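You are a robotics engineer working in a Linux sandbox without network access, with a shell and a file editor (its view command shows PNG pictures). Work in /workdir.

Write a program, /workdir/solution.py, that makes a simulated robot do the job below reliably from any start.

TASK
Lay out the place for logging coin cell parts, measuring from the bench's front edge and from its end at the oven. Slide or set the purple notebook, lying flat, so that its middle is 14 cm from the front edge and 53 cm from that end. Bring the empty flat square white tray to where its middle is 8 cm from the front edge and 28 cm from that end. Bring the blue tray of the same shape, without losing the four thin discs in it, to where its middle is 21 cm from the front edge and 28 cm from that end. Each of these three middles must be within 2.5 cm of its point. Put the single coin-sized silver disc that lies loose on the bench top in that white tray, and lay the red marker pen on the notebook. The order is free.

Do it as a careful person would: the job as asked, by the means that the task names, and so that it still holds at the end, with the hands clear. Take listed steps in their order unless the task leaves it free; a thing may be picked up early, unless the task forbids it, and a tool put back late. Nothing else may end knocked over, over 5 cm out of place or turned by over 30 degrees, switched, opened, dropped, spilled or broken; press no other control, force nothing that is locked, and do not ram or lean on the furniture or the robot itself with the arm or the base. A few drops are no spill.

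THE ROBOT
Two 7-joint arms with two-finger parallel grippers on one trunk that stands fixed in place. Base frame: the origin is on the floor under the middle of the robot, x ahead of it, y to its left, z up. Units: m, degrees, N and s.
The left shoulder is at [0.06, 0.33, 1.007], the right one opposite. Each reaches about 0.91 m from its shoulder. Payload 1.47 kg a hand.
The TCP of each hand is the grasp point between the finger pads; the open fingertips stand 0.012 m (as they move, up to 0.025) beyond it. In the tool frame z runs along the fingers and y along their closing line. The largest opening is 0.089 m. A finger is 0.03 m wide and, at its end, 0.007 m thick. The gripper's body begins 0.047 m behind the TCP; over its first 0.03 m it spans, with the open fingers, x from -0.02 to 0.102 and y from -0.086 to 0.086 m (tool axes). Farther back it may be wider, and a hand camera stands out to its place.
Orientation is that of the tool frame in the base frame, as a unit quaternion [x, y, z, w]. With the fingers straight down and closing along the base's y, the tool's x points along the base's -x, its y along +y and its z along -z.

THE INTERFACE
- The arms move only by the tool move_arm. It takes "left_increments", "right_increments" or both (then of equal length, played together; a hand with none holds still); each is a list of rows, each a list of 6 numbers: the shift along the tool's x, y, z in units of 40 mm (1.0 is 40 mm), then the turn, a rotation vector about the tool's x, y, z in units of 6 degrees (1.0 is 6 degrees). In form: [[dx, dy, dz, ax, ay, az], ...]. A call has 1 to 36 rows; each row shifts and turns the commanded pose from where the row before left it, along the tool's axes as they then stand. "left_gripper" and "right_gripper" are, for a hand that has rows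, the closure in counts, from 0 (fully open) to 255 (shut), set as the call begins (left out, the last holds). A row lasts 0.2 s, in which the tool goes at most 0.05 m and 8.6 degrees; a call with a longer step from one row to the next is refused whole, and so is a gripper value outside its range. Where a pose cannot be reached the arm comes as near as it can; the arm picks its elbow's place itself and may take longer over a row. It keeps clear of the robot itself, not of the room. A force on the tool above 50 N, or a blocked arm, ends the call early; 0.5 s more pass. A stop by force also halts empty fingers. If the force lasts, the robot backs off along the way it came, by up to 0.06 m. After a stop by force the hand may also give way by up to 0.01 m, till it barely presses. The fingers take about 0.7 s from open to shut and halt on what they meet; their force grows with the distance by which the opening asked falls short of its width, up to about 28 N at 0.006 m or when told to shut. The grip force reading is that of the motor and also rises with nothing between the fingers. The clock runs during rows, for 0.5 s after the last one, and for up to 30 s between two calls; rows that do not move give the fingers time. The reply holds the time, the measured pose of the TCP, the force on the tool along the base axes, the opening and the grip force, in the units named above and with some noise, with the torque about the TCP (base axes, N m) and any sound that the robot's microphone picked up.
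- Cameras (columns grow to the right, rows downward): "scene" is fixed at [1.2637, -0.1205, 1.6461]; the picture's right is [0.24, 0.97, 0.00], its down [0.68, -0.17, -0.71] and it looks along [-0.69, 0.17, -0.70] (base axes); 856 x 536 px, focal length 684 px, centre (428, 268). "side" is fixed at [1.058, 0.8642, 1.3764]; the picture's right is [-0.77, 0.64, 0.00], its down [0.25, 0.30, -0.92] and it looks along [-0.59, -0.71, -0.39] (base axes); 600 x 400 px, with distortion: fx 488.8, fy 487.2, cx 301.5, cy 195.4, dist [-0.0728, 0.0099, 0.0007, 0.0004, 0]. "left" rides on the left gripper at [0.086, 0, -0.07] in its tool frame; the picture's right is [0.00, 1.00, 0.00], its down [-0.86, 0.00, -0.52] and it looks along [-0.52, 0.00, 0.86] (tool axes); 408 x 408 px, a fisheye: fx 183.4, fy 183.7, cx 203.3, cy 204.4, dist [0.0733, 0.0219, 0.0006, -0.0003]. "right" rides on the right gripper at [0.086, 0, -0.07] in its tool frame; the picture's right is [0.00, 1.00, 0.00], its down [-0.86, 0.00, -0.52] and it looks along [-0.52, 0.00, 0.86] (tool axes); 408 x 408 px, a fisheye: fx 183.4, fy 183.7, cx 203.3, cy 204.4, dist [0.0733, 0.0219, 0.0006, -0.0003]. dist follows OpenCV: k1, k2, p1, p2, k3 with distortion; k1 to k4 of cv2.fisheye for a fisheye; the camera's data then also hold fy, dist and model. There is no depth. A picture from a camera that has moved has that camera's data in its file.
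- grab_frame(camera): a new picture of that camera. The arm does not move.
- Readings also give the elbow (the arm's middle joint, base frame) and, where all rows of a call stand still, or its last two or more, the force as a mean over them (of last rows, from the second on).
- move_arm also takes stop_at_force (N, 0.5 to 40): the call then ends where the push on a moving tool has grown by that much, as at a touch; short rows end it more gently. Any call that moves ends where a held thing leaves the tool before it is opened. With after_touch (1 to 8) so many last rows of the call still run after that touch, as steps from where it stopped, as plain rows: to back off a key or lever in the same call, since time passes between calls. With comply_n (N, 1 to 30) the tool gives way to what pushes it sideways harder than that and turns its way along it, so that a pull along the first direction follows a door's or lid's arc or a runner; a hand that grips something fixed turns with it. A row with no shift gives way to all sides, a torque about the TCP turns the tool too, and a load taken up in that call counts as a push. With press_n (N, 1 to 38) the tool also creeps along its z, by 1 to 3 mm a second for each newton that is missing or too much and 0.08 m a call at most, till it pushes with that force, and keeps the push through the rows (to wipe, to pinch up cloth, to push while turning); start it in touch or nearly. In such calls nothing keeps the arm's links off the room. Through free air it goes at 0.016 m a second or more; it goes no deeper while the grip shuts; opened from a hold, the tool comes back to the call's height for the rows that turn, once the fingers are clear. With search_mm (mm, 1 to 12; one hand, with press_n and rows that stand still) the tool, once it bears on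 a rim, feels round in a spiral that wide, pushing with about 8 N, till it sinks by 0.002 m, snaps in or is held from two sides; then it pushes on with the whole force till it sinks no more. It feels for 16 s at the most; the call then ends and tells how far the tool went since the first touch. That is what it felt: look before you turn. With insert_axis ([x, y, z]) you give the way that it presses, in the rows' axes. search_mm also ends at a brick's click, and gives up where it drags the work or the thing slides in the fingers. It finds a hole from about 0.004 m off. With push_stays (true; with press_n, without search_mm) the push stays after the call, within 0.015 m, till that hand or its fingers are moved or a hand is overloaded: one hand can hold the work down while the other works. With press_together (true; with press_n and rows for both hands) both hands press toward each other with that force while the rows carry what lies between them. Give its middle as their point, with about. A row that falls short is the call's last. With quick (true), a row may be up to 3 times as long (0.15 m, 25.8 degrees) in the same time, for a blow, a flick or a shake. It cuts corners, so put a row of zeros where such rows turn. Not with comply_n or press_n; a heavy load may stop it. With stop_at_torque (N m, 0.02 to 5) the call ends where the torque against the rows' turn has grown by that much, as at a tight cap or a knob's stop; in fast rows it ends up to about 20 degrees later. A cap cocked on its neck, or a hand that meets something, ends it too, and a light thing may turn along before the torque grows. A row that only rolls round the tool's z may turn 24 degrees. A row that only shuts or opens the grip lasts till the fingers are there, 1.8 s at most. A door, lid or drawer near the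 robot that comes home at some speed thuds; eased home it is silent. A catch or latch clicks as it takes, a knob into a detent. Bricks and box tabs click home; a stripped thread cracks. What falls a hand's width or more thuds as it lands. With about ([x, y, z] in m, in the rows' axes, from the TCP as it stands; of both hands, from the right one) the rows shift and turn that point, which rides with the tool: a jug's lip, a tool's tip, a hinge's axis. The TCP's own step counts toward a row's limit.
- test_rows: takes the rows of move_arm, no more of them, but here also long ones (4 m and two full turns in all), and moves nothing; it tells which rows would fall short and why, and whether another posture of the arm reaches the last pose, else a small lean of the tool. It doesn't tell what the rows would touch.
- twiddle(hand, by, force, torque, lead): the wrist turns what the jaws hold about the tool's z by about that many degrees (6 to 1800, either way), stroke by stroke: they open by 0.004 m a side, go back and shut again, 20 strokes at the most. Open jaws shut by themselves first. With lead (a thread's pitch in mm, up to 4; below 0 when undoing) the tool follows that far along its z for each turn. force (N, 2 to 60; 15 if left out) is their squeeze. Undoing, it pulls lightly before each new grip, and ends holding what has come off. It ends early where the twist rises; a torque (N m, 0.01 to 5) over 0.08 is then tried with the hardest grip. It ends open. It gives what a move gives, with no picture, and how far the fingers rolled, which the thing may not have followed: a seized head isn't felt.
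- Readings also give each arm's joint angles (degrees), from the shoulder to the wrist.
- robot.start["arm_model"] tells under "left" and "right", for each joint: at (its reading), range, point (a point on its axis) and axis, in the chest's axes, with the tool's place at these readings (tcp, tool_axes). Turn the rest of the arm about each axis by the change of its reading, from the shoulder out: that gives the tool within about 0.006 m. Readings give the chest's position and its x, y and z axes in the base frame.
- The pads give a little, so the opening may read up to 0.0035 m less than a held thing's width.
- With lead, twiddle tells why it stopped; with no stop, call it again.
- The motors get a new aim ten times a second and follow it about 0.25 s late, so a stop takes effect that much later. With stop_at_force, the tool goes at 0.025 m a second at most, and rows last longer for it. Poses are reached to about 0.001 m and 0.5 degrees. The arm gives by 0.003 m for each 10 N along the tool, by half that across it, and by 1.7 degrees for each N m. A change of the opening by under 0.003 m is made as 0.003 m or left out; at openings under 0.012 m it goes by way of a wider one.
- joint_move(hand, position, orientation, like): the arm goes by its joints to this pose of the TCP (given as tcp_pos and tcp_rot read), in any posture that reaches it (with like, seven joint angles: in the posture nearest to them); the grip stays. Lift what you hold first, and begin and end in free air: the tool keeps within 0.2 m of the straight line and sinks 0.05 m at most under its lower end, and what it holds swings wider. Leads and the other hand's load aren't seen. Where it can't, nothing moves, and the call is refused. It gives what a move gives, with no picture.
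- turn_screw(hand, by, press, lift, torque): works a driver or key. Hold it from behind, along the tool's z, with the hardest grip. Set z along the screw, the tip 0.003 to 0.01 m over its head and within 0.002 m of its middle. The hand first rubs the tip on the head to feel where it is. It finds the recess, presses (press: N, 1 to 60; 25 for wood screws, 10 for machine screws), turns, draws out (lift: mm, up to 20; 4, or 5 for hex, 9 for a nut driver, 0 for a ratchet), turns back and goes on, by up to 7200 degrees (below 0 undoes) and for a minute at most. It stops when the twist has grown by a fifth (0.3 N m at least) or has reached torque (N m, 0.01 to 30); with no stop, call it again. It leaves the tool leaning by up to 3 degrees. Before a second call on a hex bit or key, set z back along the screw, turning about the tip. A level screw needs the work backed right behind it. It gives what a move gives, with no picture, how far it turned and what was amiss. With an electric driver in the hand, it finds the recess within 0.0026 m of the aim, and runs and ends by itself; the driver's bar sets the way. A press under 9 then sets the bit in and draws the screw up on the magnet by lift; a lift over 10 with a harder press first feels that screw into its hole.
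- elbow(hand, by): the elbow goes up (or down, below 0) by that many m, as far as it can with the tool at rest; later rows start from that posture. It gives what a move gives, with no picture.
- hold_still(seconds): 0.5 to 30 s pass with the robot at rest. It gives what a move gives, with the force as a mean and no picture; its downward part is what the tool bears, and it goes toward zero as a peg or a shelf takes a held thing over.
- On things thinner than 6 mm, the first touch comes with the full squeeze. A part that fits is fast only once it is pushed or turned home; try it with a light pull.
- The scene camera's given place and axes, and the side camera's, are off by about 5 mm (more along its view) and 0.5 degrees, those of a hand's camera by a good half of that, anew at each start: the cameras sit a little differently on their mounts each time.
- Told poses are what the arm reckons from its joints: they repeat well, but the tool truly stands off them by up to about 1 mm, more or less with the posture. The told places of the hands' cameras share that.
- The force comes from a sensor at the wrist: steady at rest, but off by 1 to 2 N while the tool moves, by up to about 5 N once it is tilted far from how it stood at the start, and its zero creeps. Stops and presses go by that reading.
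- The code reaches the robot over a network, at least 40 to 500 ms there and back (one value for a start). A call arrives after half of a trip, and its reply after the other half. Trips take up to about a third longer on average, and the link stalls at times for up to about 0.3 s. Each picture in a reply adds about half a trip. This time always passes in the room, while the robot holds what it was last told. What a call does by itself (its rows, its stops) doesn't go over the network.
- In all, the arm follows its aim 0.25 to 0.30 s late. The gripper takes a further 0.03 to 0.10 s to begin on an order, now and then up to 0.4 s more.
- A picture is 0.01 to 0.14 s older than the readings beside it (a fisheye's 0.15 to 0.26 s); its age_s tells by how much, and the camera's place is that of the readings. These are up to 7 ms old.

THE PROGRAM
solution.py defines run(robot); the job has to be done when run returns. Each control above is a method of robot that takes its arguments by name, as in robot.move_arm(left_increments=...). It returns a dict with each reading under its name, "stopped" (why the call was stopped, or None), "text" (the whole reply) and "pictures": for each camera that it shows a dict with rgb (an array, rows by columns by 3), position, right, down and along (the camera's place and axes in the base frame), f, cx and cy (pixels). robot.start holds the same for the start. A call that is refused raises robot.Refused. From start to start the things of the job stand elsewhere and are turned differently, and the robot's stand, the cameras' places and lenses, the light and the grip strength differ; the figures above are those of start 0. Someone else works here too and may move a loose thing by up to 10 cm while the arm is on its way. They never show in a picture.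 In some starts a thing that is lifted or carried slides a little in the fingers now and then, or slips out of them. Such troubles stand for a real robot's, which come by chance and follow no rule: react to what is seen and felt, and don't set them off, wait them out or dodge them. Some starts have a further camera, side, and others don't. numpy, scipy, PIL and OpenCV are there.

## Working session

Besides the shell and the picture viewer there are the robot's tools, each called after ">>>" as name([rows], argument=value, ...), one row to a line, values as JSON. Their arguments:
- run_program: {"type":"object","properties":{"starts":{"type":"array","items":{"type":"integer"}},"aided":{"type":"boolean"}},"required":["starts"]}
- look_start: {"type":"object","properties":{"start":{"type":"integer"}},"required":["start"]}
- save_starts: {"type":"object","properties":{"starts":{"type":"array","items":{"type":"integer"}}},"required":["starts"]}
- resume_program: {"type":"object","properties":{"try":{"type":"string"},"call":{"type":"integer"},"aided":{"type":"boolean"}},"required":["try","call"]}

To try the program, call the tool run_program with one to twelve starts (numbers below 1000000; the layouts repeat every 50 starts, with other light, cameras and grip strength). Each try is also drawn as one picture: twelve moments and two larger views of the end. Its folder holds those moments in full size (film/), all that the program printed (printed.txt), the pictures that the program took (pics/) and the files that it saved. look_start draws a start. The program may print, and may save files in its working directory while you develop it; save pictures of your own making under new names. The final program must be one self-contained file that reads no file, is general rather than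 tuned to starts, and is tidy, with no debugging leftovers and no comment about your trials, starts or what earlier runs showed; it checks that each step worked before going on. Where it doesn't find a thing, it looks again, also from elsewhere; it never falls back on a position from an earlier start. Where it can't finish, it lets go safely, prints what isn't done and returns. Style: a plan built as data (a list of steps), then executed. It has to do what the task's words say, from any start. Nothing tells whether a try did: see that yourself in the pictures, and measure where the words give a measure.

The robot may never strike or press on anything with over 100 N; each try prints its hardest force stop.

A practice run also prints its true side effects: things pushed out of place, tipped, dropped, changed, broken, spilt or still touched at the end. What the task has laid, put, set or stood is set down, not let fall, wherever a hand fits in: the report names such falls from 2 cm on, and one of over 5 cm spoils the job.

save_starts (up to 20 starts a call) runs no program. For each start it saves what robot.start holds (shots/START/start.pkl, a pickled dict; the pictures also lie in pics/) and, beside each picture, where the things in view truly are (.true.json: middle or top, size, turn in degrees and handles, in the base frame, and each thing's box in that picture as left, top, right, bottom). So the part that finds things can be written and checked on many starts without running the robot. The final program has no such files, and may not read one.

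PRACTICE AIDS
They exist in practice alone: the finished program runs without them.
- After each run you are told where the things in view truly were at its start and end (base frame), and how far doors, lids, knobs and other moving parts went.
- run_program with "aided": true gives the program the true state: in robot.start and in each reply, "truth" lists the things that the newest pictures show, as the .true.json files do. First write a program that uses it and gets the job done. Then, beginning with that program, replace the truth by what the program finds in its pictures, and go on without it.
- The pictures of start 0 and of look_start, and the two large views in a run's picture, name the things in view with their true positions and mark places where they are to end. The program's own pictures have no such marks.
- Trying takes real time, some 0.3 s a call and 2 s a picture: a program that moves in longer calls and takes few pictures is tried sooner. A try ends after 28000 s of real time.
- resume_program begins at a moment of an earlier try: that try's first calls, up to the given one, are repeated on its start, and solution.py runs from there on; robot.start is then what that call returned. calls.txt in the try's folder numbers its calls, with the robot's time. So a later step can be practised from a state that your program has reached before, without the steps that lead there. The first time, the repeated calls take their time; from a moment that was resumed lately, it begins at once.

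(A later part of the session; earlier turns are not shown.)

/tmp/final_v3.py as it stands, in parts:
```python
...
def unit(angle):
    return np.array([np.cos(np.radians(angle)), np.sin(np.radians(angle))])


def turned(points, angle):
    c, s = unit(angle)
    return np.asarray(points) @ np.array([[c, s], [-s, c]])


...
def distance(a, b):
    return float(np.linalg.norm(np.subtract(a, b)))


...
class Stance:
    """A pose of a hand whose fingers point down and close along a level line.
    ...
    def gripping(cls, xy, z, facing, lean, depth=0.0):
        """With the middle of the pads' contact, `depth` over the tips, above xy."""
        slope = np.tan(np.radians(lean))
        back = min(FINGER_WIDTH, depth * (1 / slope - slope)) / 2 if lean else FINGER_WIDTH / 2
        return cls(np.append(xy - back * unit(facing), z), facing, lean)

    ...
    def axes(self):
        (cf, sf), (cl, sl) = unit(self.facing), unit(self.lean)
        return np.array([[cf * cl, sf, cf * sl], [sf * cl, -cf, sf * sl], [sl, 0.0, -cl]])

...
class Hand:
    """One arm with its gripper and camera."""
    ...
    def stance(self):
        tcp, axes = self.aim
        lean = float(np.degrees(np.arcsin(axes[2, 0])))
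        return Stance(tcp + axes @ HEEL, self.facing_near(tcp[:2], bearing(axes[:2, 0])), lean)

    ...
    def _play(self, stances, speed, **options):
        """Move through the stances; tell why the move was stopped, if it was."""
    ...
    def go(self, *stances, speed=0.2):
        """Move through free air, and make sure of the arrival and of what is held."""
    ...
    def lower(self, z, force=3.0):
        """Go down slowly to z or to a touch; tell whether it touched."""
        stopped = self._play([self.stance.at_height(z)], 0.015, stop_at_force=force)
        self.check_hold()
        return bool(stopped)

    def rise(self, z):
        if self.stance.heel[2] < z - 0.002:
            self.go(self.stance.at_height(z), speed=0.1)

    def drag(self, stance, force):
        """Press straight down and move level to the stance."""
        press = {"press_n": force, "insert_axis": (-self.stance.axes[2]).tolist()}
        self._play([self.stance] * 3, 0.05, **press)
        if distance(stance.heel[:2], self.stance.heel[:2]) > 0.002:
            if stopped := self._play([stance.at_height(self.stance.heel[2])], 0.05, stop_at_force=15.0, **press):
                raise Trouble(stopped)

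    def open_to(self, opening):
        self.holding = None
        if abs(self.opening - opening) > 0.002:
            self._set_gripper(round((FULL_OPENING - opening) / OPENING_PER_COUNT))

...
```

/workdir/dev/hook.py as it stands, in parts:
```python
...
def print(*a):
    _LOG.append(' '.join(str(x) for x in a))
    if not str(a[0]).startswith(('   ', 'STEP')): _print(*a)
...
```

```bash
cd /workdir && cat > solution.py <<'E'
import numpy as np
from scipy.spatial.transform import Rotation as R
def run(robot):
    s=robot.start
    A=R.from_quat(s['left_tcp_rot']).as_matrix()
    d=np.array([-0.073,0.004,0.0])/16
    row=[*(A.T@d/0.04).tolist(),0,0,0]
    for i in range(20):
        r=robot.move_arm(left_increments=[row],press_n=4.0,insert_axis=(-A[2]).tolist(),stop_at_force=15.0)
        r2=robot.grab_frame(camera='left')
        t=[(x['centre'],x['tilt']) for x in r2.get('truth',[]) if x['name']=='coin cell can']
        print(i,r['time_s'],r['left_tcp_pos'],r['left_wrist_force'],r['left_wrist_torque'],r['stopped'],t)
E
```

```text
(no output)
```

>>> resume_program(try="029_start3007", call=96, aided=true)

```text
start 3007: the program ran to its end; ended at 182 s after 40 calls; force stops 0; side effects: cell can1 is still touched; picture: runs/032_start3007/film.png
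truly, at the start (base frame, m): notebook middle [0.676, 0.4, 0.866], turned -90.0 degrees; front strip of the bench top [0.67, 0.7, 0.86], turned -90.0 degrees; cell parts tray middle [0.633, -0.172, 0.867], turned -175.0 degrees; cell parts tray middle [0.749, -0.187, 0.867], turned -163.0 degrees; coin cell can middle [0.772, 0.008, 0.861], turned 104.0 degrees; marker pen middle [0.61, 0.035, 0.869], turned -15.0 degrees
truly, at the end (base frame, m): notebook middle [0.677, 0.186, 0.866], turned -93.0 degrees; front strip of the bench top [0.67, 0.7, 0.86], turned -90.0 degrees; cell parts tray middle [0.611, -0.065, 0.867], turned -180.0 degrees; cell parts tray middle [0.749, -0.187, 0.867], turned -163.0 degrees; coin cell can middle [0.608, 0.017, 0.861], turned 109.0 degrees; marker pen middle [0.682, 0.185, 0.883], turned -3.0 degrees; coin cell spacer middle [0.729, -0.176, 0.864], turned -163.0 degrees; coin cell spacer middle [0.761, -0.167, 0.864], turned -163.0 degrees; coin cell spacer middle [0.738, -0.206, 0.864], turned -163.0 degrees; coin cell spacer middle [0.77, -0.197, 0.864], turned -163.0 degrees; top bench unit drawer middle [0.8, 0.0, 0.688], slid to 0.0 (shut 0.0, open 0.475); vortex mixer middle [0.917, 0.03, 0.897], turned -90.0 degrees; mixer cup middle [0.92, 0.03, 0.942], slid to -0.0 (shut 0.0, open 0.003); stirring rod middle [0.83, 0.25, 0.863], turned -88.0 degrees; pellet press power button middle [0.93, 0.195, 0.955], slid to -0.0 (shut 0.0, open 0.002); second bench unit drawer middle [0.8, 0.0, 0.566], slid to 0.0 (shut 0.0, open 0.475)
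truly, parts that move: top bench unit drawer slides from 0 (shut) to 475 (open) mm: 0 at the start, 0 to 0 on the way, 0 at the end; mixer cup slides from 0 (shut) to 3 (open) mm: -0 at the start, -0 to -0 on the way, -0 at the end; pellet press power button slides from 0 (shut) to 2 (open) mm: -0 at the start, -0 to -0 on the way, -0 at the end; pellet press release button slides from 0 (shut) to 2 (open) mm: -0 at the start, -0 to -0 on the way, -0 at the end; second bench unit drawer slides from 0 (shut) to 475 (open) mm: 0 at the start, 0 to 0 on the way, 0 at the end
0 164.5 [0.6931, 0.0124, 0.8877] [1.2, 0.8, 5.2] [-0.01, -0.2, 0.01] None [([0.695, 0.011, 0.861], 0)]
1 165.4 [0.6888, 0.0125, 0.8879] [1.6, 0.3, 4.2] [0.02, 0.01, -0.01] None [([0.691, 0.011, 0.861], 0)]
2 166.4 [0.6838, 0.0131, 0.8879] [1.8, 0.0, 3.7] [0.02, 0.01, 0.0] None [([0.686, 0.011, 0.861], 0)]
3 167.3 [0.6791, 0.0131, 0.888] [1.2, 0.2, 4.0] [0.03, 0.03, 0.0] None [([0.681, 0.012, 0.861], 0)]
4 168.2 [0.6751, 0.0136, 0.888] [1.6, 0.6, 4.4] [0.02, 0.03, -0.01] None [([0.677, 0.012, 0.861], 0)]
5 169.2 [0.67, 0.0141, 0.8879] [1.1, 0.5, 4.2] [0.0, 0.04, -0.02] None [([0.672, 0.012, 0.861], 0)]
6 170.1 [0.6657, 0.0144, 0.8879] [1.9, 0.2, 4.0] [-0.02, -0.04, -0.02] None [([0.668, 0.013, 0.861], 0)]
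7 171.0 [0.6619, 0.0144, 0.8879] [1.4, 0.1, 4.0] [0.01, 0.01, -0.01] None [([0.664, 0.013, 0.861], 0)]
8 171.9 [0.6567, 0.0151, 0.8881] [2.2, -0.2, 4.2] [0.0, 0.04, -0.01] None [([0.659, 0.013, 0.861], 0)]
9 172.9 [0.6524, 0.0156, 0.888] [1.7, -0.1, 3.8] [0.02, -0.01, 0.0] None [([0.654, 0.014, 0.861], 0)]
10 173.8 [0.6472, 0.0157, 0.8881] [1.8, 0.6, 4.1] [0.03, 0.03, -0.01] None [([0.649, 0.014, 0.861], 0)]
11 174.8 [0.6428, 0.0158, 0.8879] [2.0, 0.1, 3.9] [-0.01, 0.0, -0.02] None [([0.645, 0.014, 0.861], 0)]
12 175.7 [0.6386, 0.0158, 0.8879] [1.8, 0.2, 3.9] [0.03, 0.01, -0.01] None [([0.64, 0.014, 0.861], 0)]
13 176.7 [0.6333, 0.0163, 0.8879] [1.7, -0.3, 4.2] [0.01, -0.02, 0.0] None [([0.635, 0.015, 0.861], 0)]
14 177.6 [0.6292, 0.0161, 0.888] [1.8, 0.2, 4.0] [0.0, -0.04, 0.0] None [([0.631, 0.014, 0.861], 0)]
15 178.6 [0.6241, 0.0162, 0.8882] [1.7, 0.1, 4.0] [0.02, 0.01, 0.01] None [([0.626, 0.015, 0.861], 0)]
16 179.5 [0.6201, 0.0168, 0.8878] [1.9, -0.3, 4.2] [-0.01, -0.05, 0.0] None [([0.622, 0.016, 0.861], 0)]
17 180.4 [0.615, 0.017, 0.8882] [2.1, 0.0, 3.8] [-0.02, 0.02, -0.01] None [([0.617, 0.016, 0.861], 0)]
18 181.4 [0.6105, 0.0173, 0.8879] [1.7, 0.1, 4.6] [-0.01, -0.01, -0.01] None [([0.612, 0.016, 0.861], 0)]
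19 182.3 [0.6064, 0.018, 0.8879] [1.8, 0.5, 4.1] [0.02, -0.01, 0.0] None [([0.608, 0.017, 0.861], 0)]
```

```bash
cd /workdir && cat > solution.py <<'E'
import numpy as np
from scipy.spatial.transform import Rotation as R
def run(robot):
    s=robot.start
    A=R.from_quat(s['left_tcp_rot']).as_matrix()
    P=dict(press_n=4.0,insert_axis=(-A[2]).tolist())
    pos=np.array(s['left_tcp_pos'])
    out=[]
    for i in range(80):
        goal=np.array([0.625,0.016]) if i%2==0 else np.array([0.697,0.012])
        d=np.append(goal-pos[:2],0)/8
        row=[*(A.T@d/0.04).tolist(),0,0,0]
        robot.move_arm(left_increments=[[0]*6]*3,**P)
        r=robot.move_arm(left_increments=[row]*8,stop_at_force=15.0,**P)
        pos=np.array(r['left_tcp_pos'])
        if r['stopped'] or i%16==0: print(i,r['time_s'],r['left_tcp_pos'],r['left_wrist_force'],r['stopped'])
E
```

```text
(no output)
```

>>> resume_program(try="029_start3007", call=96)

```text
start 3007: the program ran to its end; ended at 479 s after 160 calls; force stops 0; side effects: cell can1 is still touched; picture: runs/033_start3007/film.png
truly, at the start (base frame, m): notebook middle [0.676, 0.4, 0.866], turned -90.0 degrees; front strip of the bench top [0.67, 0.7, 0.86], turned -90.0 degrees; cell parts tray middle [0.633, -0.172, 0.867], turned -175.0 degrees; cell parts tray middle [0.749, -0.187, 0.867], turned -163.0 degrees; coin cell can middle [0.772, 0.008, 0.861], turned 104.0 degrees; marker pen middle [0.61, 0.035, 0.869], turned -15.0 degrees
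truly, at the end (base frame, m): notebook middle [0.677, 0.186, 0.866], turned -93.0 degrees; front strip of the bench top [0.67, 0.7, 0.86], turned -90.0 degrees; cell parts tray middle [0.611, -0.065, 0.867], turned -180.0 degrees; cell parts tray middle [0.749, -0.187, 0.867], turned -163.0 degrees; coin cell can middle [0.689, 0.011, 0.861], turned -151.0 degrees; marker pen middle [0.682, 0.185, 0.883], turned -3.0 degrees; coin cell spacer middle [0.761, -0.167, 0.864], turned -163.0 degrees; coin cell spacer middle [0.729, -0.176, 0.864], turned -163.0 degrees; coin cell spacer middle [0.77, -0.197, 0.864], turned -163.0 degrees; vortex mixer middle [0.917, 0.03, 0.897], turned -90.0 degrees; coin cell spacer middle [0.738, -0.206, 0.864], turned -163.0 degrees; top bench unit drawer middle [0.8, 0.0, 0.688], slid to 0.0 (shut 0.0, open 0.475); mixer cup middle [0.92, 0.03, 0.942], slid to -0.0 (shut 0.0, open 0.003); stirring rod middle [0.83, 0.25, 0.863], turned -88.0 degrees; pellet press power button middle [0.93, 0.195, 0.955], slid to -0.0 (shut 0.0, open 0.002); pellet press release button middle [0.957, 0.195, 0.976], slid to -0.0 (shut 0.0, open 0.002)
truly, parts that move: top bench unit drawer slides from 0 (shut) to 475 (open) mm: 0 at the start, 0 to 0 on the way, 0 at the end; mixer cup slides from 0 (shut) to 3 (open) mm: -0 at the start, -0 to -0 on the way, -0 at the end; pellet press power button slides from 0 (shut) to 2 (open) mm: -0 at the start, -0 to -0 on the way, -0 at the end; pellet press release button slides from 0 (shut) to 2 (open) mm: -0 at the start, -0 to -0 on the way, -0 at the end; second bench unit drawer slides from 0 (shut) to 475 (open) mm: 0 at the start, 0 to 0 on the way, 0 at the end
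the commanded pose now lies on the row's line, as far along as the tool got
37 311.9 [0.6358, 0.0139, 0.888] [0.2, 0.0, 0.2] stopped in row 3 (left hand): the force on the tool changed by as much as was asked; the commanded pose now lies on the row's line, as far along as the tool got
43 336.3 [0.6301, 0.0155, 0.8879] [0.7, 0.2, 2.3] stopped in row 2 (left hand): the force on the tool changed by as much as was asked; the commanded pose now lies on the row's line, as far along as the tool got
45 343.9 [0.6765, 0.0143, 0.888] [-0.5, 0.9, 3.5] stopped in row 7 (left hand): the force on the tool changed by as much as was asked; the commanded pose now lies on the row's line, as far along as the tool got
47 350.2 [0.632, 0.0148, 0.8878] [0.7, -0.3, 1.6] stopped in row 2 (left hand): the force on the tool changed by as much as was asked; the commanded pose now lies on the row's line, as far along as the tool got
48 353.6 [0.6254, 0.016, 0.8881] [1.2, 0.3, 4.0] None
55 384.0 [0.6269, 0.0158, 0.8879] [0.8, -0.3, 1.3] stopped in row 2 (left hand): the force on the tool changed by as much as was asked; the commanded pose now lies on the row's line, as far along as the tool got
57 389.7 [0.631, 0.0153, 0.888] [0.8, -0.4, 1.2] stopped in row 2 (left hand): the force on the tool changed by as much as was asked; the commanded pose now lies on the row's line, as far along as the tool got
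59 397.2 [0.6744, 0.0143, 0.888] [1.0, 0.3, 1.4] stopped in row 7 (left hand): the force on the tool changed by as much as was asked; the commanded pose now lies on the row's line, as far along as the tool got
63 412.8 [0.6353, 0.0141, 0.888] [0.5, -0.1, 1.5] stopped in row 3 (left hand): the force on the tool changed by as much as was asked; the commanded pose now lies on the row's line, as far along as the tool got
64 416.2 [0.626, 0.016, 0.888] [1.2, 0.1, 3.6] None
65 418.5 [0.6288, 0.0152, 0.888] [0.8, -0.2, 1.4] stopped in row 2 (left hand): the force on the tool changed by as much as was asked; the commanded pose now lies on the row's line, as far along as the tool got
67 424.2 [0.6307, 0.0159, 0.888] [0.6, 0.0, 1.3] stopped in row 2 (left hand): the force on the tool changed by as much as was asked; the commanded pose now lies on the row's line, as far along as the tool got
77 469.8 [0.6936, 0.0128, 0.888] [0.5, -0.3, 1.7] stopped in row 8 (left hand): the force on the tool changed by as much as was asked; the commanded pose now lies on the row's line, as far along as the tool got
```

```bash
cd /workdir && cat > solution.py <<'E'
import numpy as np
from scipy.spatial.transform import Rotation as R
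def run(robot):
    s=robot.start
    A=R.from_quat(s['left_tcp_rot']).as_matrix()
    P=dict(press_n=4.0,insert_axis=(-A[2]).tolist())
    st={'pos':np.array(s['left_tcp_pos'])}
    def mv(d,n,**k):
        r=robot.move_arm(left_increments=[[*(A.T@np.array(d)/n/0.04).tolist(),0,0,0]]*n,**k)
        st['pos']=np.array(r['left_tcp_pos']); return r
    def to(xy,n,**k): return mv(np.append(np.array(xy)-st['pos'][:2],0),n,**k)
    def seat(off):
        mv([0,0,0.012],2)
        t=[x['centre'] for x in robot.grab_frame(camera='left').get('truth',[]) if x['name']=='coin cell can']
        if not t:
            mv([-0.03,0,0.03],3)
            t=[x['centre'] for x in robot.grab_frame(camera='left').get('truth',[]) if x['name']=='coin cell can']
        mv(np.append(np.array(t[0][:2])+(-0.002,0.0012)+off,0.895)-st['pos'],4)
        mv([0,0,-0.012],4,stop_at_force=3.0)
        robot.move_arm(left_increments=[[0]*6]*3,**P)
    rng=np.random.default_rng(0); n=0
    for i in range(70):
        seat(np.zeros(2))
        for _ in range(4):
            if not to([0.77,0.008],14,stop_at_force=10.0,**P)['stopped']: break
        off=rng.uniform(-0.005,0.005,2); seat(off)
        r=to([0.625,0.016],15,stop_at_force=5.0,**P)
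        if r['stopped']: n+=1; print(i,np.round(off*1000,1),r['left_tcp_pos'],r['left_wrist_force'],r['stopped'][11:90])
    print('caught',n)
E
```

```text
(no output)
```

>>> resume_program(try="029_start3007", call=96, aided=true)

```text
start 3007: the program crashed; ended at 795 s after 486 calls; force stops 0; side effects: none; picture: runs/034_start3007/film.png
truly, at the start (base frame, m): notebook middle [0.676, 0.4, 0.866], turned -90.0 degrees; front strip of the bench top [0.67, 0.7, 0.86], turned -90.0 degrees; cell parts tray middle [0.633, -0.172, 0.867], turned -175.0 degrees; cell parts tray middle [0.749, -0.187, 0.867], turned -163.0 degrees; coin cell can middle [0.772, 0.008, 0.861], turned 104.0 degrees; marker pen middle [0.61, 0.035, 0.869], turned -15.0 degrees
truly, at the end (base frame, m): notebook middle [0.677, 0.186, 0.866], turned -93.0 degrees; front strip of the bench top [0.67, 0.7, 0.86], turned -90.0 degrees; cell parts tray middle [0.611, -0.065, 0.867], turned -180.0 degrees; cell parts tray middle [0.749, -0.187, 0.867], turned -163.0 degrees; coin cell can middle [0.749, -0.215, 0.866], turned -82.0 degrees; marker pen middle [0.682, 0.185, 0.883], turned -3.0 degrees; vortex mixer middle [0.917, 0.03, 0.897], turned -90.0 degrees; mixer cup middle [0.92, 0.03, 0.942], slid to -0.0 (shut 0.0, open 0.003); coin cell spacer middle [0.761, -0.167, 0.864], turned -163.0 degrees; coin cell spacer middle [0.729, -0.177, 0.864], turned -163.0 degrees; coin cell spacer middle [0.77, -0.197, 0.864], turned -163.0 degrees; top bench unit drawer middle [0.8, 0.0, 0.688], slid to 0.0 (shut 0.0, open 0.475); coin cell spacer middle [0.738, -0.206, 0.864], turned -163.0 degrees; stirring rod middle [0.83, 0.25, 0.863], turned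 -88.0 degrees; pellet press power button middle [0.93, 0.195, 0.955], slid to -0.0 (shut 0.0, open 0.002); pellet press release button middle [0.957, 0.195, 0.976], slid to -0.0 (shut 0.0, open 0.002)
truly, parts that move: top bench unit drawer slides from 0 (shut) to 475 (open) mm: 0 at the start, 0 to 0 on the way, 0 at the end; mixer cup slides from 0 (shut) to 3 (open) mm: -0 at the start, -0 to -0 on the way, -0 at the end; pellet press power button slides from 0 (shut) to 2 (open) mm: -0 at the start, -0 to -0 on the way, -0 at the end; pellet press release button slides from 0 (shut) to 2 (open) mm: -0 at the start, -0 to -0 on the way, -0 at the end; stirrer plate heat dial turns from 270 (shut) to 0 (open) degrees: 270 at the start, 270 to 270 on the way, 270 at the end
, -0.1, 1.2] row 2 (left hand): the force on the tool changed by as much as was asked; the c
28 [-0.5  3. ] [0.7655, 0.0111, 0.888] [-0.1, -0.2, 0.0] row 2 (left hand): the force on the tool changed by as much as was asked; the c
29 [-2.7 -4.5] [0.7601, 0.0026, 0.8881] [-0.7, -0.4, 1.0] row 2 (left hand): the force on the tool changed by as much as was asked; the c
30 [-1. -3.] [0.7621, 0.0037, 0.8878] [-2.5, 0.9, 3.3] row 2 (left hand): the force on the tool changed by as much as was asked; the c
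31 [-4.1  0.8] [0.7644, 0.0077, 0.8877] [0.0, -0.3, 0.2] row 2 (left hand): the force on the tool changed by as much as was asked; the c
32 [-2.   1.7] [0.766, 0.0092, 0.8879] [-0.3, -0.1, 0.7] row 2 (left hand): the force on the tool changed by as much as was asked; the c
33 [-3.   4.4] [0.7674, 0.0103, 0.8877] [-0.4, -0.2, 0.7] row 1 (left hand): the force on the tool changed by as much as was asked; the c
34 [-1.3 -3.9] [0.764, 0.0039, 0.8877] [0.3, -0.5, -0.6] row 2 (left hand): the force on the tool changed by as much as was asked; the c
35 [1.3 4.3] [0.7695, 0.0092, 0.8875] [-0.1, -0.4, 0.5] row 2 (left hand): the force on the tool changed by as much as was asked; the c
36 [-0.6  4.5] [0.7654, 0.0129, 0.8874] [-0.3, -0.2, 1.0] row 2 (left hand): the force on the tool changed by as much as was asked; the c
37 [-0.  -0.7] [0.7691, 0.004, 0.8872] [-0.4, -0.5, 0.8] row 2 (left hand): the force on the tool changed by as much as was asked; the c
38 [1.2 5. ] [0.7731, 0.011, 0.8872] [-0.8, -0.2, 0.6] row 2 (left hand): the force on the tool changed by as much as was asked; the c
Traceback (most recent call last):
  File "solution.py", line 23, in run
    seat(np.zeros(2))
    ~~~~^^^^^^^^^^^^^
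  File "solution.py", line 18, in seat
    mv(np.append(np.array(t[0][:2])+(-0.002,0.0012)+off,0.895)-st['pos'],4)
    ~~^^^^^^^^^^^^^^^^^^^^^^^^^^^^^^^^^^^^^^^^^^^^^^^^^^^^^^^^^^^^^^^^^^^^^
  File "solution.py", line 9, in mv
    r=robot.move_arm(left_increments=[[*(A.T@np.array(d)/n/0.04).tolist(),0,0,0]]*n,**k)
Refused: row 1 steps farther than a row can; nothing moved
```

```bash
cd /workdir && cut -c1-75 runs/034_start3007/printed.txt | head -40; tail -14 runs/034_start3007/calls.txt; grep -n "max_lean\|lean" dev/*.py | head -5; ls dev
```

```text
0 [ 1.4 -2.3] [0.7405, 0.0071, 0.8878] [-0.6, 0.2, 1.4] row 2 (left hand): 
1 [-4.6 -4.8] [0.7492, 0.0034, 0.8878] [-1.2, 0.3, 1.6] row 3 (left hand): 
2 [3.1 4.1] [0.763, 0.0142, 0.8905] [0.4, -0.2, 0.3] row 2 (left hand): the
3 [1.1 2.3] [0.7659, 0.0115, 0.8882] [0.3, -0.1, 0.3] row 2 (left hand): th
4 [0.4 4.4] [0.7491, 0.0125, 0.8879] [-1.1, -0.4, 1.7] row 3 (left hand): t
5 [ 3.2 -5. ] [0.7725, 0.002, 0.8881] [-0.6, 0.3, 1.7] row 1 (left hand): t
6 [ 3.6 -4.7] [0.7728, 0.0021, 0.8882] [-0.4, -0.1, 0.3] row 1 (left hand):
7 [ 2.3 -3.2] [0.7705, 0.0044, 0.8884] [0.3, 0.5, 0.6] row 2 (left hand): t
8 [3.6 0.4] [0.7715, 0.0076, 0.888] [-0.3, 0.0, 0.5] row 1 (left hand): the
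9 [-2.  -0.8] [0.766, 0.0072, 0.8881] [0.1, -0.2, 0.5] row 2 (left hand): t
10 [-4.7 -3.8] [0.7533, 0.0056, 0.8905] [0.2, -0.4, 1.1] row 3 (left hand):
11 [1.7 1.5] [0.7669, 0.0092, 0.8882] [-1.6, 1.0, 2.5] row 2 (left hand): t
12 [ 1.2 -1.2] [0.7607, 0.0074, 0.8884] [0.3, -0.1, 0.0] row 2 (left hand):
13 [5.  4.8] [0.7668, 0.0124, 0.8904] [-0.8, 0.2, 1.2] row 2 (left hand): t
14 [1.9 1.5] [0.7703, 0.0081, 0.8882] [-0.2, -0.1, 0.2] row 1 (left hand): 
15 [ 1.9 -1.1] [0.7662, 0.0061, 0.8883] [-1.1, 0.4, 1.9] row 2 (left hand):
16 [-3.6  2.2] [0.7615, 0.0093, 0.8881] [0.0, -0.3, 0.4] row 2 (left hand):
17 [ 0.3 -1.9] [0.7687, 0.0059, 0.8882] [0.1, 0.0, 0.4] row 2 (left hand): 
18 [-0.1  3.9] [0.7665, 0.0116, 0.8882] [-0.3, 0.2, 0.2] row 2 (left hand):
19 [ 4.3 -1.4] [0.7708, 0.0072, 0.8883] [-0.5, -0.5, 0.7] row 2 (left hand)
20 [ 0.7 -1.8] [0.7648, 0.0069, 0.8883] [-2.8, 1.0, 3.2] row 2 (left hand):
21 [ 0.9 -1.6] [0.7671, 0.0066, 0.8882] [0.1, -0.2, 0.0] row 2 (left hand):
22 [-1.1  3.9] [0.7674, 0.0118, 0.8882] [-0.8, -0.3, 1.3] row 2 (left hand)
23 [-2.7  1.2] [0.7611, 0.0098, 0.8882] [-0.7, 0.2, 1.1] row 2 (left hand):
24 [-4.2  3.3] [0.7591, 0.0115, 0.8882] [0.3, -0.4, 0.2] row 2 (left hand):
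25 [ 2.9 -2.6] [0.7705, 0.006, 0.8881] [-0.1, 0.2, 0.6] row 2 (left hand): 
26 [ 3.8 -4.4] [0.7526, 0.0056, 0.8902] [-0.5, -0.6, 1.6] row 4 (left hand)
27 [-1.6 -3.5] [0.7669, 0.0035, 0.8882] [-0.7, -0.1, 1.2] row 2 (left hand)
28 [-0.5  3. ] [0.7655, 0.0111, 0.888] [-0.1, -0.2, 0.0] row 2 (left hand):
29 [-2.7 -4.5] [0.7601, 0.0026, 0.8881] [-0.7, -0.4, 1.0] row 2 (left hand)
30 [-1. -3.] [0.7621, 0.0037, 0.8878] [-2.5, 0.9, 3.3] row 2 (left hand): t
31 [-4.1  0.8] [0.7644, 0.0077, 0.8877] [0.0, -0.3, 0.2] row 2 (left hand):
32 [-2.   1.7] [0.766, 0.0092, 0.8879] [-0.3, -0.1, 0.7] row 2 (left hand):
33 [-3.   4.4] [0.7674, 0.0103, 0.8877] [-0.4, -0.2, 0.7] row 1 (left hand)
34 [-1.3 -3.9] [0.764, 0.0039, 0.8877] [0.3, -0.5, -0.6] row 2 (left hand):
35 [1.3 4.3] [0.7695, 0.0092, 0.8875] [-0.1, -0.4, 0.5] row 2 (left hand): 
36 [-0.6  4.5] [0.7654, 0.0129, 0.8874] [-0.3, -0.2, 1.0] row 2 (left hand)
37 [-0.  -0.7] [0.7691, 0.004, 0.8872] [-0.4, -0.5, 0.8] row 2 (left hand):
38 [1.2 5. ] [0.7731, 0.011, 0.8872] [-0.8, -0.2, 0.6] row 2 (left hand): t
Traceback (most recent call last):
568 779.3 s move_arm
569 779.4 s grab_frame
570 780.8 s move_arm
571 782.5 s move_arm
572 783.7 s move_arm
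573 787.1 s move_arm
574 788.1 s move_arm
575 788.2 s grab_frame
576 789.6 s move_arm
577 791.2 s move_arm
578 792.4 s move_arm
579 793.4 s move_arm
580 794.4 s move_arm
581 794.5 s grab_frame
dev/lib0.py:3:def down(yaw, lean=0.0):
dev/lib0.py:4:    return Rot.from_euler('z', yaw, degrees=True) * Rot.from_euler('y', 180 - lean, degrees=True)
build.sh
circ.py
circ2.py
ctx.sh
data.py
evalv.py
hook.py
lg.sh
lib0.py
m1.png
m2.png
m3.png
mont.py
moves.py
plantest.py
result.py
show.py
stress.py
summ.py
tips.py
vis.py
```

```bash
cd /workdir && cp /tmp/final_v3.py solution.py && cat >> solution.py <<'E'


def run(robot):
    hand = Hand(robot, "left"); rng = np.random.default_rng(1)
    base = hand.stance; facing, lean, top = base.facing, 25, 0.863
    def where():
        hand.rise(top + 0.02)
        for _ in range(2):
            t = [x['centre'] for x in robot.grab_frame(camera='left').get('truth', []) if x['name'] == 'coin cell can']
            if t: return np.array(t[0][:2])
            hand.rise(top + 0.08)
    def stroke(start, end):
        start = start + rng.normal(0, 0.0015, 2)
        at = lambda xy, z: Stance.gripping(xy, z, facing, lean)
        hand.go(at(start, top + 0.015), speed=0.08)
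        hand.lower(top - 0.010)
        for t in (0.5, 1.0):
            hand.drag(at(start + t * (end - start), top), 4.0)
    far, near = np.array([0.772, 0.008]), np.array([0.63, 0.014])
    n = {'in': 0, 'out': 0}; xy = where()
    for i in range(240):
        way, end = ('in', near) if xy[0] > 0.72 else ('out', far)
        n[way] += 1
        try:
            stroke(xy, end); note = ''
        except Trouble as t:
            note = str(t)[24:90]
        tip = hand.stance.heel[:2].copy(); xy = where()
        if xy is None or distance(xy, tip) > 0.03:
            print(i, way, 'LOST', xy, tip, note); break
        if note or distance(xy, tip) > 0.006: print(i, way, np.round(1000 * (xy - tip), 1), np.round(tip, 3), note)
    print(n)
E
```

```text
(no output)
```

>>> resume_program(try="029_start3007", call=96, aided=true)

```text
start 3007: the program ran to its end; ended at 202 s after 26 calls; force stops 0; side effects: none; picture: runs/035_start3007/film.png
truly, at the start (base frame, m): notebook middle [0.676, 0.4, 0.866], turned -90.0 degrees; front strip of the bench top [0.67, 0.7, 0.86], turned -90.0 degrees; cell parts tray middle [0.633, -0.172, 0.867], turned -175.0 degrees; cell parts tray middle [0.749, -0.187, 0.867], turned -163.0 degrees; coin cell can middle [0.772, 0.008, 0.861], turned 104.0 degrees; marker pen middle [0.61, 0.035, 0.869], turned -15.0 degrees
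truly, at the end (base frame, m): notebook middle [0.677, 0.186, 0.866], turned -93.0 degrees; front strip of the bench top [0.67, 0.7, 0.86], turned -90.0 degrees; cell parts tray middle [0.611, -0.065, 0.867], turned -180.0 degrees; cell parts tray middle [0.749, -0.187, 0.867], turned -163.0 degrees; coin cell can middle [0.734, 0.006, 0.861], turned 118.0 degrees; marker pen middle [0.682, 0.185, 0.883], turned -3.0 degrees; vortex mixer middle [0.917, 0.03, 0.897], turned -90.0 degrees; mixer cup middle [0.92, 0.03, 0.942], slid to -0.0 (shut 0.0, open 0.003); coin cell spacer middle [0.761, -0.167, 0.864], turned -163.0 degrees; coin cell spacer middle [0.729, -0.176, 0.864], turned -163.0 degrees; coin cell spacer middle [0.77, -0.197, 0.864], turned -163.0 degrees; coin cell spacer middle [0.738, -0.206, 0.864], turned -163.0 degrees; top bench unit drawer middle [0.8, 0.0, 0.688], slid to 0.0 (shut 0.0, open 0.475); pellet press power button middle [0.93, 0.195, 0.955], slid to -0.0 (shut 0.0, open 0.002); stirring rod middle [0.83, 0.25, 0.863], turned -88.0 degrees; pellet press release button middle [0.957, 0.195, 0.976], slid to -0.0 (shut 0.0, open 0.002)
truly, parts that move: top bench unit drawer slides from 0 (shut) to 475 (open) mm: 0 at the start, 0 to 0 on the way, 0 at the end; mixer cup slides from 0 (shut) to 3 (open) mm: -0 at the start, -0 to -0 on the way, -0 at the end; pellet press power button slides from 0 (shut) to 2 (open) mm: -0 at the start, -0 to -0 on the way, -0 at the end; pellet press release button slides from 0 (shut) to 2 (open) mm: -0 at the start, -0 to -0 on the way, -0 at the end; stirrer plate heat dial turns from 270 (shut) to 0 (open) degrees: 270 at the start, 270 to 270 on the way, 270 at the end; second bench unit drawer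 slides from 0 (shut) to 475 (open) mm: 0 at the start, 0 to 0 on the way, 0 at the end
0 out [-6.7  0.2] [0.771 0.008] 
2 out LOST [0.734 0.006] [0.77158782 0.00843055] 
{'in': 1, 'out': 2}
```

```bash
cd /workdir && python3 - <<'E'
s=open('solution.py').read()
s=s.replace("""        if xy is None or distance(xy, tip) > 0.03:
            print(i, way, 'LOST', xy, tip, note); break
        if note or distance(xy, tip) > 0.006: print""","""        if xy is None or abs(xy[1] - 0.01) > 0.035 or not 0.58 < xy[0] < 0.80:
            print(i, way, 'LOST', xy, tip, note); break
        if way == 'in' and (note or distance(xy, tip) > 0.006): print""")
s=s.replace("stroke(xy, end); note","stroke(xy + (0.003 * (way == 'out'), 0), end); note")
open('solution.py','w').write(s)
E
```

```text
(no output)
```

>>> resume_program(try="029_start3007", call=96, aided=true)

```text
start 3007: the program ran to its end; ended at 2806 s after 1805 calls; force stops 2, the hardest at 50 N; side effects: none; picture: runs/036_start3007/film.png
truly, at the start (base frame, m): notebook middle [0.676, 0.4, 0.866], turned -90.0 degrees; front strip of the bench top [0.67, 0.7, 0.86], turned -90.0 degrees; cell parts tray middle [0.633, -0.172, 0.867], turned -175.0 degrees; cell parts tray middle [0.749, -0.187, 0.867], turned -163.0 degrees; coin cell can middle [0.772, 0.008, 0.861], turned 104.0 degrees; marker pen middle [0.61, 0.035, 0.869], turned -15.0 degrees
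truly, at the end (base frame, m): notebook middle [0.677, 0.186, 0.866], turned -93.0 degrees; front strip of the bench top [0.67, 0.7, 0.86], turned -90.0 degrees; cell parts tray middle [0.611, -0.065, 0.867], turned -180.0 degrees; cell parts tray middle [0.749, -0.187, 0.867], turned -163.0 degrees; coin cell can middle [0.63, 0.013, 0.861], turned -5.0 degrees; marker pen middle [0.682, 0.185, 0.883], turned -3.0 degrees; coin cell spacer middle [0.729, -0.176, 0.864], turned -163.0 degrees; coin cell spacer middle [0.761, -0.167, 0.864], turned -163.0 degrees; coin cell spacer middle [0.738, -0.206, 0.864], turned -163.0 degrees; coin cell spacer middle [0.77, -0.197, 0.864], turned -163.0 degrees; top bench unit drawer middle [0.8, 0.0, 0.688], slid to 0.0 (shut 0.0, open 0.475); vortex mixer middle [0.917, 0.03, 0.897], turned -90.0 degrees; mixer cup middle [0.92, 0.03, 0.942], slid to -0.0 (shut 0.0, open 0.003); stirring rod middle [0.83, 0.25, 0.863], turned -88.0 degrees; pellet press power button middle [0.93, 0.195, 0.955], slid to -0.0 (shut 0.0, open 0.002); pellet press release button middle [0.957, 0.195, 0.976], slid to -0.0 (shut 0.0, open 0.002)
truly, parts that move: top bench unit drawer slides from 0 (shut) to 475 (open) mm: 0 at the start, 0 to 0 on the way, 0 at the end; mixer cup slides from 0 (shut) to 3 (open) mm: -0 at the start, -0 to -0 on the way, -0 at the end; pellet press power button slides from 0 (shut) to 2 (open) mm: -0 at the start, -0 to -0 on the way, -0 at the end; pellet press release button slides from 0 (shut) to 2 (open) mm: -0 at the start, -0 to -0 on the way, -0 at the end; second bench unit drawer slides from 0 (shut) to 475 (open) mm: 0 at the start, 0 to 0 on the way, 0 at the end; stirrer plate heat dial turns from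 270 (shut) to 0 (open) degrees: 270 at the start, 270 to 270 on the way, 270 at the end
22 in [ 4.2 -2.5] [0.675 0.009] and): the force on the tool changed by as much as was asked; the c
48 in [ 1.  -0.2] [0.729 0.008] and): the force on the tool changed by as much as was asked; the c
90 in [ 2.  -3.5] [0.665 0.014] and): the force on the tool changed by as much as was asked; the c
147 in [ 2.9 -2.3] [0.632 0.014] and): the force on the tool changed by as much as was asked; the c
169 in [ 2. -1.] [0.755 0.011] and): the force on the tool changed by as much as was asked; the c
170 in [ 2.4 -2.4] [0.674 0.013] and): the force on the tool changed by as much as was asked; the c
180 in [ 1.8 -2.1] [0.685 0.013] and): the force on the tool changed by as much as was asked; the c
195 in [ 3.2 -1.8] [0.721 0.011] and): the force on the tool changed by as much as was asked; the c
196 in [ 4.2 -3.1] [0.68  0.012] and): the force on the tool changed by as much as was asked; the c
226 in [ 2.5 -1.5] [0.714 0.008] and): the force on the tool changed by as much as was asked; the c
228 in [ 3.1 -3.3] [0.709 0.011] and): the force on the tool changed by as much as was asked; the c
{'in': 80, 'out': 160}
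```

```bash
cd /workdir && cp /tmp/final_v3.py solution.py && cat > /tmp/probe.py <<'E'


VARIANTS = {'base': (4.0, 0.05, 0.0, 0.0), 'light': (2.0, 0.05, 0.0, 0.0), 'slow': (4.0, 0.0125, 0.0, 0.0), 'beyond': (4.0, 0.05, 0.003, 0.0)}
def run(robot):
    hand = Hand(robot, "left"); rng = np.random.default_rng(2)
    facing, lean, top = hand.stance.facing, 25, 0.863
    def where():
        hand.rise(top + 0.02)
        for _ in range(2):
            t = [x['centre'] for x in robot.grab_frame(camera='left').get('truth', []) if x['name'] == 'coin cell can']
            if t: return np.array(t[0][:2])
            hand.rise(top + 0.08)
    def stroke(start, end, force, speed, beyond, opening):
        start = start + rng.normal(0, 0.0015, 2) + beyond * unit(facing)
        at = lambda xy, z: Stance.gripping(xy, z, facing, lean)
        hand.open_to(opening)
        hand.go(at(start, top + 0.012), speed=0.08)
        hand.lower(top - 0.010)
        for t in (0.5, 1.0):
            press = {"press_n": force, "insert_axis": (-hand.stance.axes[2]).tolist()}
            hand._play([hand.stance] * 3, 0.05, **press)
            if stopped := hand._play([at(start + t * (end - start), hand.stance.heel[2])], speed, stop_at_force=15.0, **press):
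                return stopped
    far, near = np.array([0.745, 0.02]), np.array([0.575, 0.03])
    stats = {k: [] for k in VARIANTS}; xy = where(); names = list(VARIANTS); k = 0
    while k < 200:
        inward = xy[0] > 0.68; old = xy
        if inward:
            name = names[k % len(names)]; k += 1
            stopped = stroke(xy, near, *VARIANTS[name])
        else:
            stopped = stroke(xy, far, 4.0, 0.05, 0.003, 0.0)
        tip = hand.stance.heel[:2].copy(); xy = where()
        if xy is None or abs(xy[1] - 0.025) > 0.035 or not 0.545 < xy[0] < 0.80:
            print(k, inward, 'LOST', xy, tip, stopped); break
        if inward: stats[name].append((distance(old, xy), bool(stopped), 'limit' in (stopped or ''), *(1000 * turned(xy - tip, -facing))))
    for name, rows in stats.items():
        rows = np.array(rows, float)
        print(name, len(rows), 'way %.2f m' % rows[:, 0].sum(), 'caught', rows[:, 1].sum(), 'at limit', rows[:, 2].sum(), 'end offset', rows[:, 3:].mean(0).round(1), rows[:, 3:].std(0).round(1), 'max', np.abs(rows[:, 3:]).max(0).round(1))
E
cat /tmp/probe.py >> solution.py
```

```text
(no output)
```

>>> resume_program(try="029_start3007", call=96, aided=true)

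```text
start 3007: the program ran to its end; ended at 4465 s after 2733 calls; force stops 5, the hardest at 50 N; side effects: none; picture: runs/037_start3007/film.png
truly, at the start (base frame, m): notebook middle [0.676, 0.4, 0.866], turned -90.0 degrees; front strip of the bench top [0.67, 0.7, 0.86], turned -90.0 degrees; cell parts tray middle [0.633, -0.172, 0.867], turned -175.0 degrees; cell parts tray middle [0.749, -0.187, 0.867], turned -163.0 degrees; coin cell can middle [0.772, 0.008, 0.861], turned 104.0 degrees; marker pen middle [0.61, 0.035, 0.869], turned -15.0 degrees
truly, at the end (base frame, m): notebook middle [0.677, 0.186, 0.866], turned -93.0 degrees; front strip of the bench top [0.67, 0.7, 0.86], turned -90.0 degrees; cell parts tray middle [0.611, -0.065, 0.867], turned -180.0 degrees; cell parts tray middle [0.749, -0.187, 0.867], turned -163.0 degrees; coin cell can middle [1.0, -0.029, 0.678], turned 70.0 degrees; marker pen middle [0.682, 0.185, 0.883], turned -3.0 degrees; coin cell spacer middle [0.729, -0.176, 0.864], turned -163.0 degrees; coin cell spacer middle [0.761, -0.167, 0.864], turned -163.0 degrees; coin cell spacer middle [0.738, -0.206, 0.864], turned -163.0 degrees; coin cell spacer middle [0.77, -0.197, 0.864], turned -163.0 degrees; top bench unit drawer middle [0.8, 0.0, 0.688], slid to 0.0 (shut 0.0, open 0.475); vortex mixer middle [0.917, 0.03, 0.897], turned -90.0 degrees; mixer cup middle [0.92, 0.03, 0.942], slid to -0.0 (shut 0.0, open 0.003); stirring rod middle [0.83, 0.25, 0.863], turned -88.0 degrees; pellet press power button middle [0.93, 0.195, 0.955], slid to -0.0 (shut 0.0, open 0.002); second bench unit drawer middle [0.8, 0.0, 0.566], slid to 0.0 (shut 0.0, open 0.475)
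truly, parts that move: top bench unit drawer slides from 0 (shut) to 475 (open) mm: 0 at the start, 0 to 0 on the way, 0 at the end; mixer cup slides from 0 (shut) to 3 (open) mm: -0 at the start, -0 to -0 on the way, -0 at the end; pellet press power button slides from 0 (shut) to 2 (open) mm: -0 at the start, -0 to -0 on the way, -0 at the end; pellet press release button slides from 0 (shut) to 2 (open) mm: -0 at the start, -0 to -0 on the way, -0 at the end; second bench unit drawer slides from 0 (shut) to 475 (open) mm: 0 at the start, 0 to 0 on the way, 0 at the end
115 False LOST [ 1.    -0.029] [0.59220989 0.01985367] stopped in row 2 (left hand): the force on the tool changed by as much as was asked; the commanded pose now lies on the row's line, as far along as the tool got
base 29 way 3.87 m caught 6.0 at limit 1.0 end offset [ 3.4 -0.6] [1.1 0.6] max [4.8 2.1]
light 29 way 4.21 m caught 1.0 at limit 0.0 end offset [ 3.7 -0.8] [0.6 0.4] max [5.3 1.8]
slow 29 way 4.45 m caught 0.0 at limit 0.0 end offset [ 3.6 -0.6] [0.7 0.4] max [4.7 1.4]
beyond 28 way 3.90 m caught 4.0 at limit 0.0 end offset [ 3.6 -0.7] [0.8 0.5] max [5.1 1.9]
```

```bash
cd /workdir && cp /tmp/final_v3.py solution.py && python3 - <<'E'
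s=open('/tmp/probe.py').read()
import re
s=re.sub(r"VARIANTS = .*", "VARIANTS = {'3N .0125': (3.0, 0.0125, 0.0, 0.0), '4N .0125': (4.0, 0.0125, 0.0, 0.0), '3N .008': (3.0, 0.008, 0.0, 0.0)}", s, count=1)
s=s.replace("stopped = stroke(xy, far, 4.0, 0.05, 0.003, 0.0)","stopped = stroke(xy, far, 3.0, 0.0125, 0.003, 0.0); out.append(bool(stopped))")
s=s.replace("k = 0\n","k = 0; out = []\n").replace("k < 200","k < 135").replace("default_rng(2)","default_rng(3)")
s+="    print('out', len(out), sum(out))\n"
open('solution.py','a').write(s)
E
tail -20 solution.py | head -8
```

```text
            hand._play([hand.stance] * 3, 0.05, **press)
            if stopped := hand._play([at(start + t * (end - start), hand.stance.heel[2])], speed, stop_at_force=15.0, **press):
                return stopped
    far, near = np.array([0.745, 0.02]), np.array([0.575, 0.03])
    stats = {k: [] for k in VARIANTS}; xy = where(); names = list(VARIANTS); k = 0; out = []
    while k < 135:
        inward = xy[0] > 0.68; old = xy
        if inward:
```

>>> resume_program(try="029_start3007", call=96, aided=true)

```text
start 3007: the program ran to its end; ended at 6655 s after 2750 calls; force stops 0; side effects: none; picture: runs/038_start3007/film.png
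truly, at the start (base frame, m): notebook middle [0.676, 0.4, 0.866], turned -90.0 degrees; front strip of the bench top [0.67, 0.7, 0.86], turned -90.0 degrees; cell parts tray middle [0.633, -0.172, 0.867], turned -175.0 degrees; cell parts tray middle [0.749, -0.187, 0.867], turned -163.0 degrees; coin cell can middle [0.772, 0.008, 0.861], turned 104.0 degrees; marker pen middle [0.61, 0.035, 0.869], turned -15.0 degrees
truly, at the end (base frame, m): notebook middle [0.677, 0.186, 0.866], turned -93.0 degrees; front strip of the bench top [0.67, 0.7, 0.86], turned -90.0 degrees; cell parts tray middle [0.611, -0.065, 0.867], turned -180.0 degrees; cell parts tray middle [0.749, -0.187, 0.867], turned -163.0 degrees; coin cell can middle [0.58, 0.026, 0.861], turned -160.0 degrees; marker pen middle [0.682, 0.185, 0.883], turned -3.0 degrees; coin cell spacer middle [0.729, -0.176, 0.864], turned -163.0 degrees; coin cell spacer middle [0.761, -0.167, 0.864], turned -163.0 degrees; coin cell spacer middle [0.738, -0.206, 0.864], turned -163.0 degrees; coin cell spacer middle [0.77, -0.197, 0.864], turned -163.0 degrees; top bench unit drawer middle [0.8, 0.0, 0.688], slid to 0.0 (shut 0.0, open 0.475); vortex mixer middle [0.917, 0.03, 0.897], turned -90.0 degrees; stirring rod middle [0.83, 0.25, 0.863], turned -88.0 degrees; mixer cup middle [0.92, 0.03, 0.942], slid to -0.0 (shut 0.0, open 0.003); pellet press power button middle [0.93, 0.195, 0.955], slid to -0.0 (shut 0.0, open 0.002); second bench unit drawer middle [0.8, 0.0, 0.566], slid to 0.0 (shut 0.0, open 0.475)
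truly, parts that move: mixer cup slides from 0 (shut) to 3 (open) mm: -0 at the start, -0 to -0 on the way, -0 at the end; stirrer plate heat dial turns from 270 (shut) to 0 (open) degrees: 270 at the start, 270 to 270 on the way, 270 at the end; stirrer plate stir dial turns from 0 (shut) to 180 (open) degrees: 0 at the start, 0 to 0 on the way, 0 at the end; top bench unit drawer slides from 0 (shut) to 475 (open) mm: 0 at the start, 0 to 0 on the way, 0 at the end; pellet press power button slides from 0 (shut) to 2 (open) mm: -0 at the start, -0 to -0 on the way, -0 at the end; pellet press release button slides from 0 (shut) to 2 (open) mm: -0 at the start, -0 to -0 on the way, -0 at the end; pellet press start button slides from 0 (shut) to 2 (open) mm: -0 at the start, -0 to -0 on the way, -0 at the end; pellet press guard door turns from 0 (shut) to 115 (open) degrees: 0 at the start, 0 to 0 on the way, 0 at the end
3N .0125 45 way 7.13 m caught 0.0 at limit 0.0 end offset [ 3.8 -0.4] [0.6 1.4] max [5.2 8.3]
4N .0125 45 way 6.96 m caught 2.0 at limit 0.0 end offset [ 4.  -0.5] [0.5 0.4] max [5.5 1.3]
3N .008 45 way 6.69 m caught 2.0 at limit 0.0 end offset [ 3.9 -0.5] [0.6 0.4] max [5.  1.1]
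out 212 81
```

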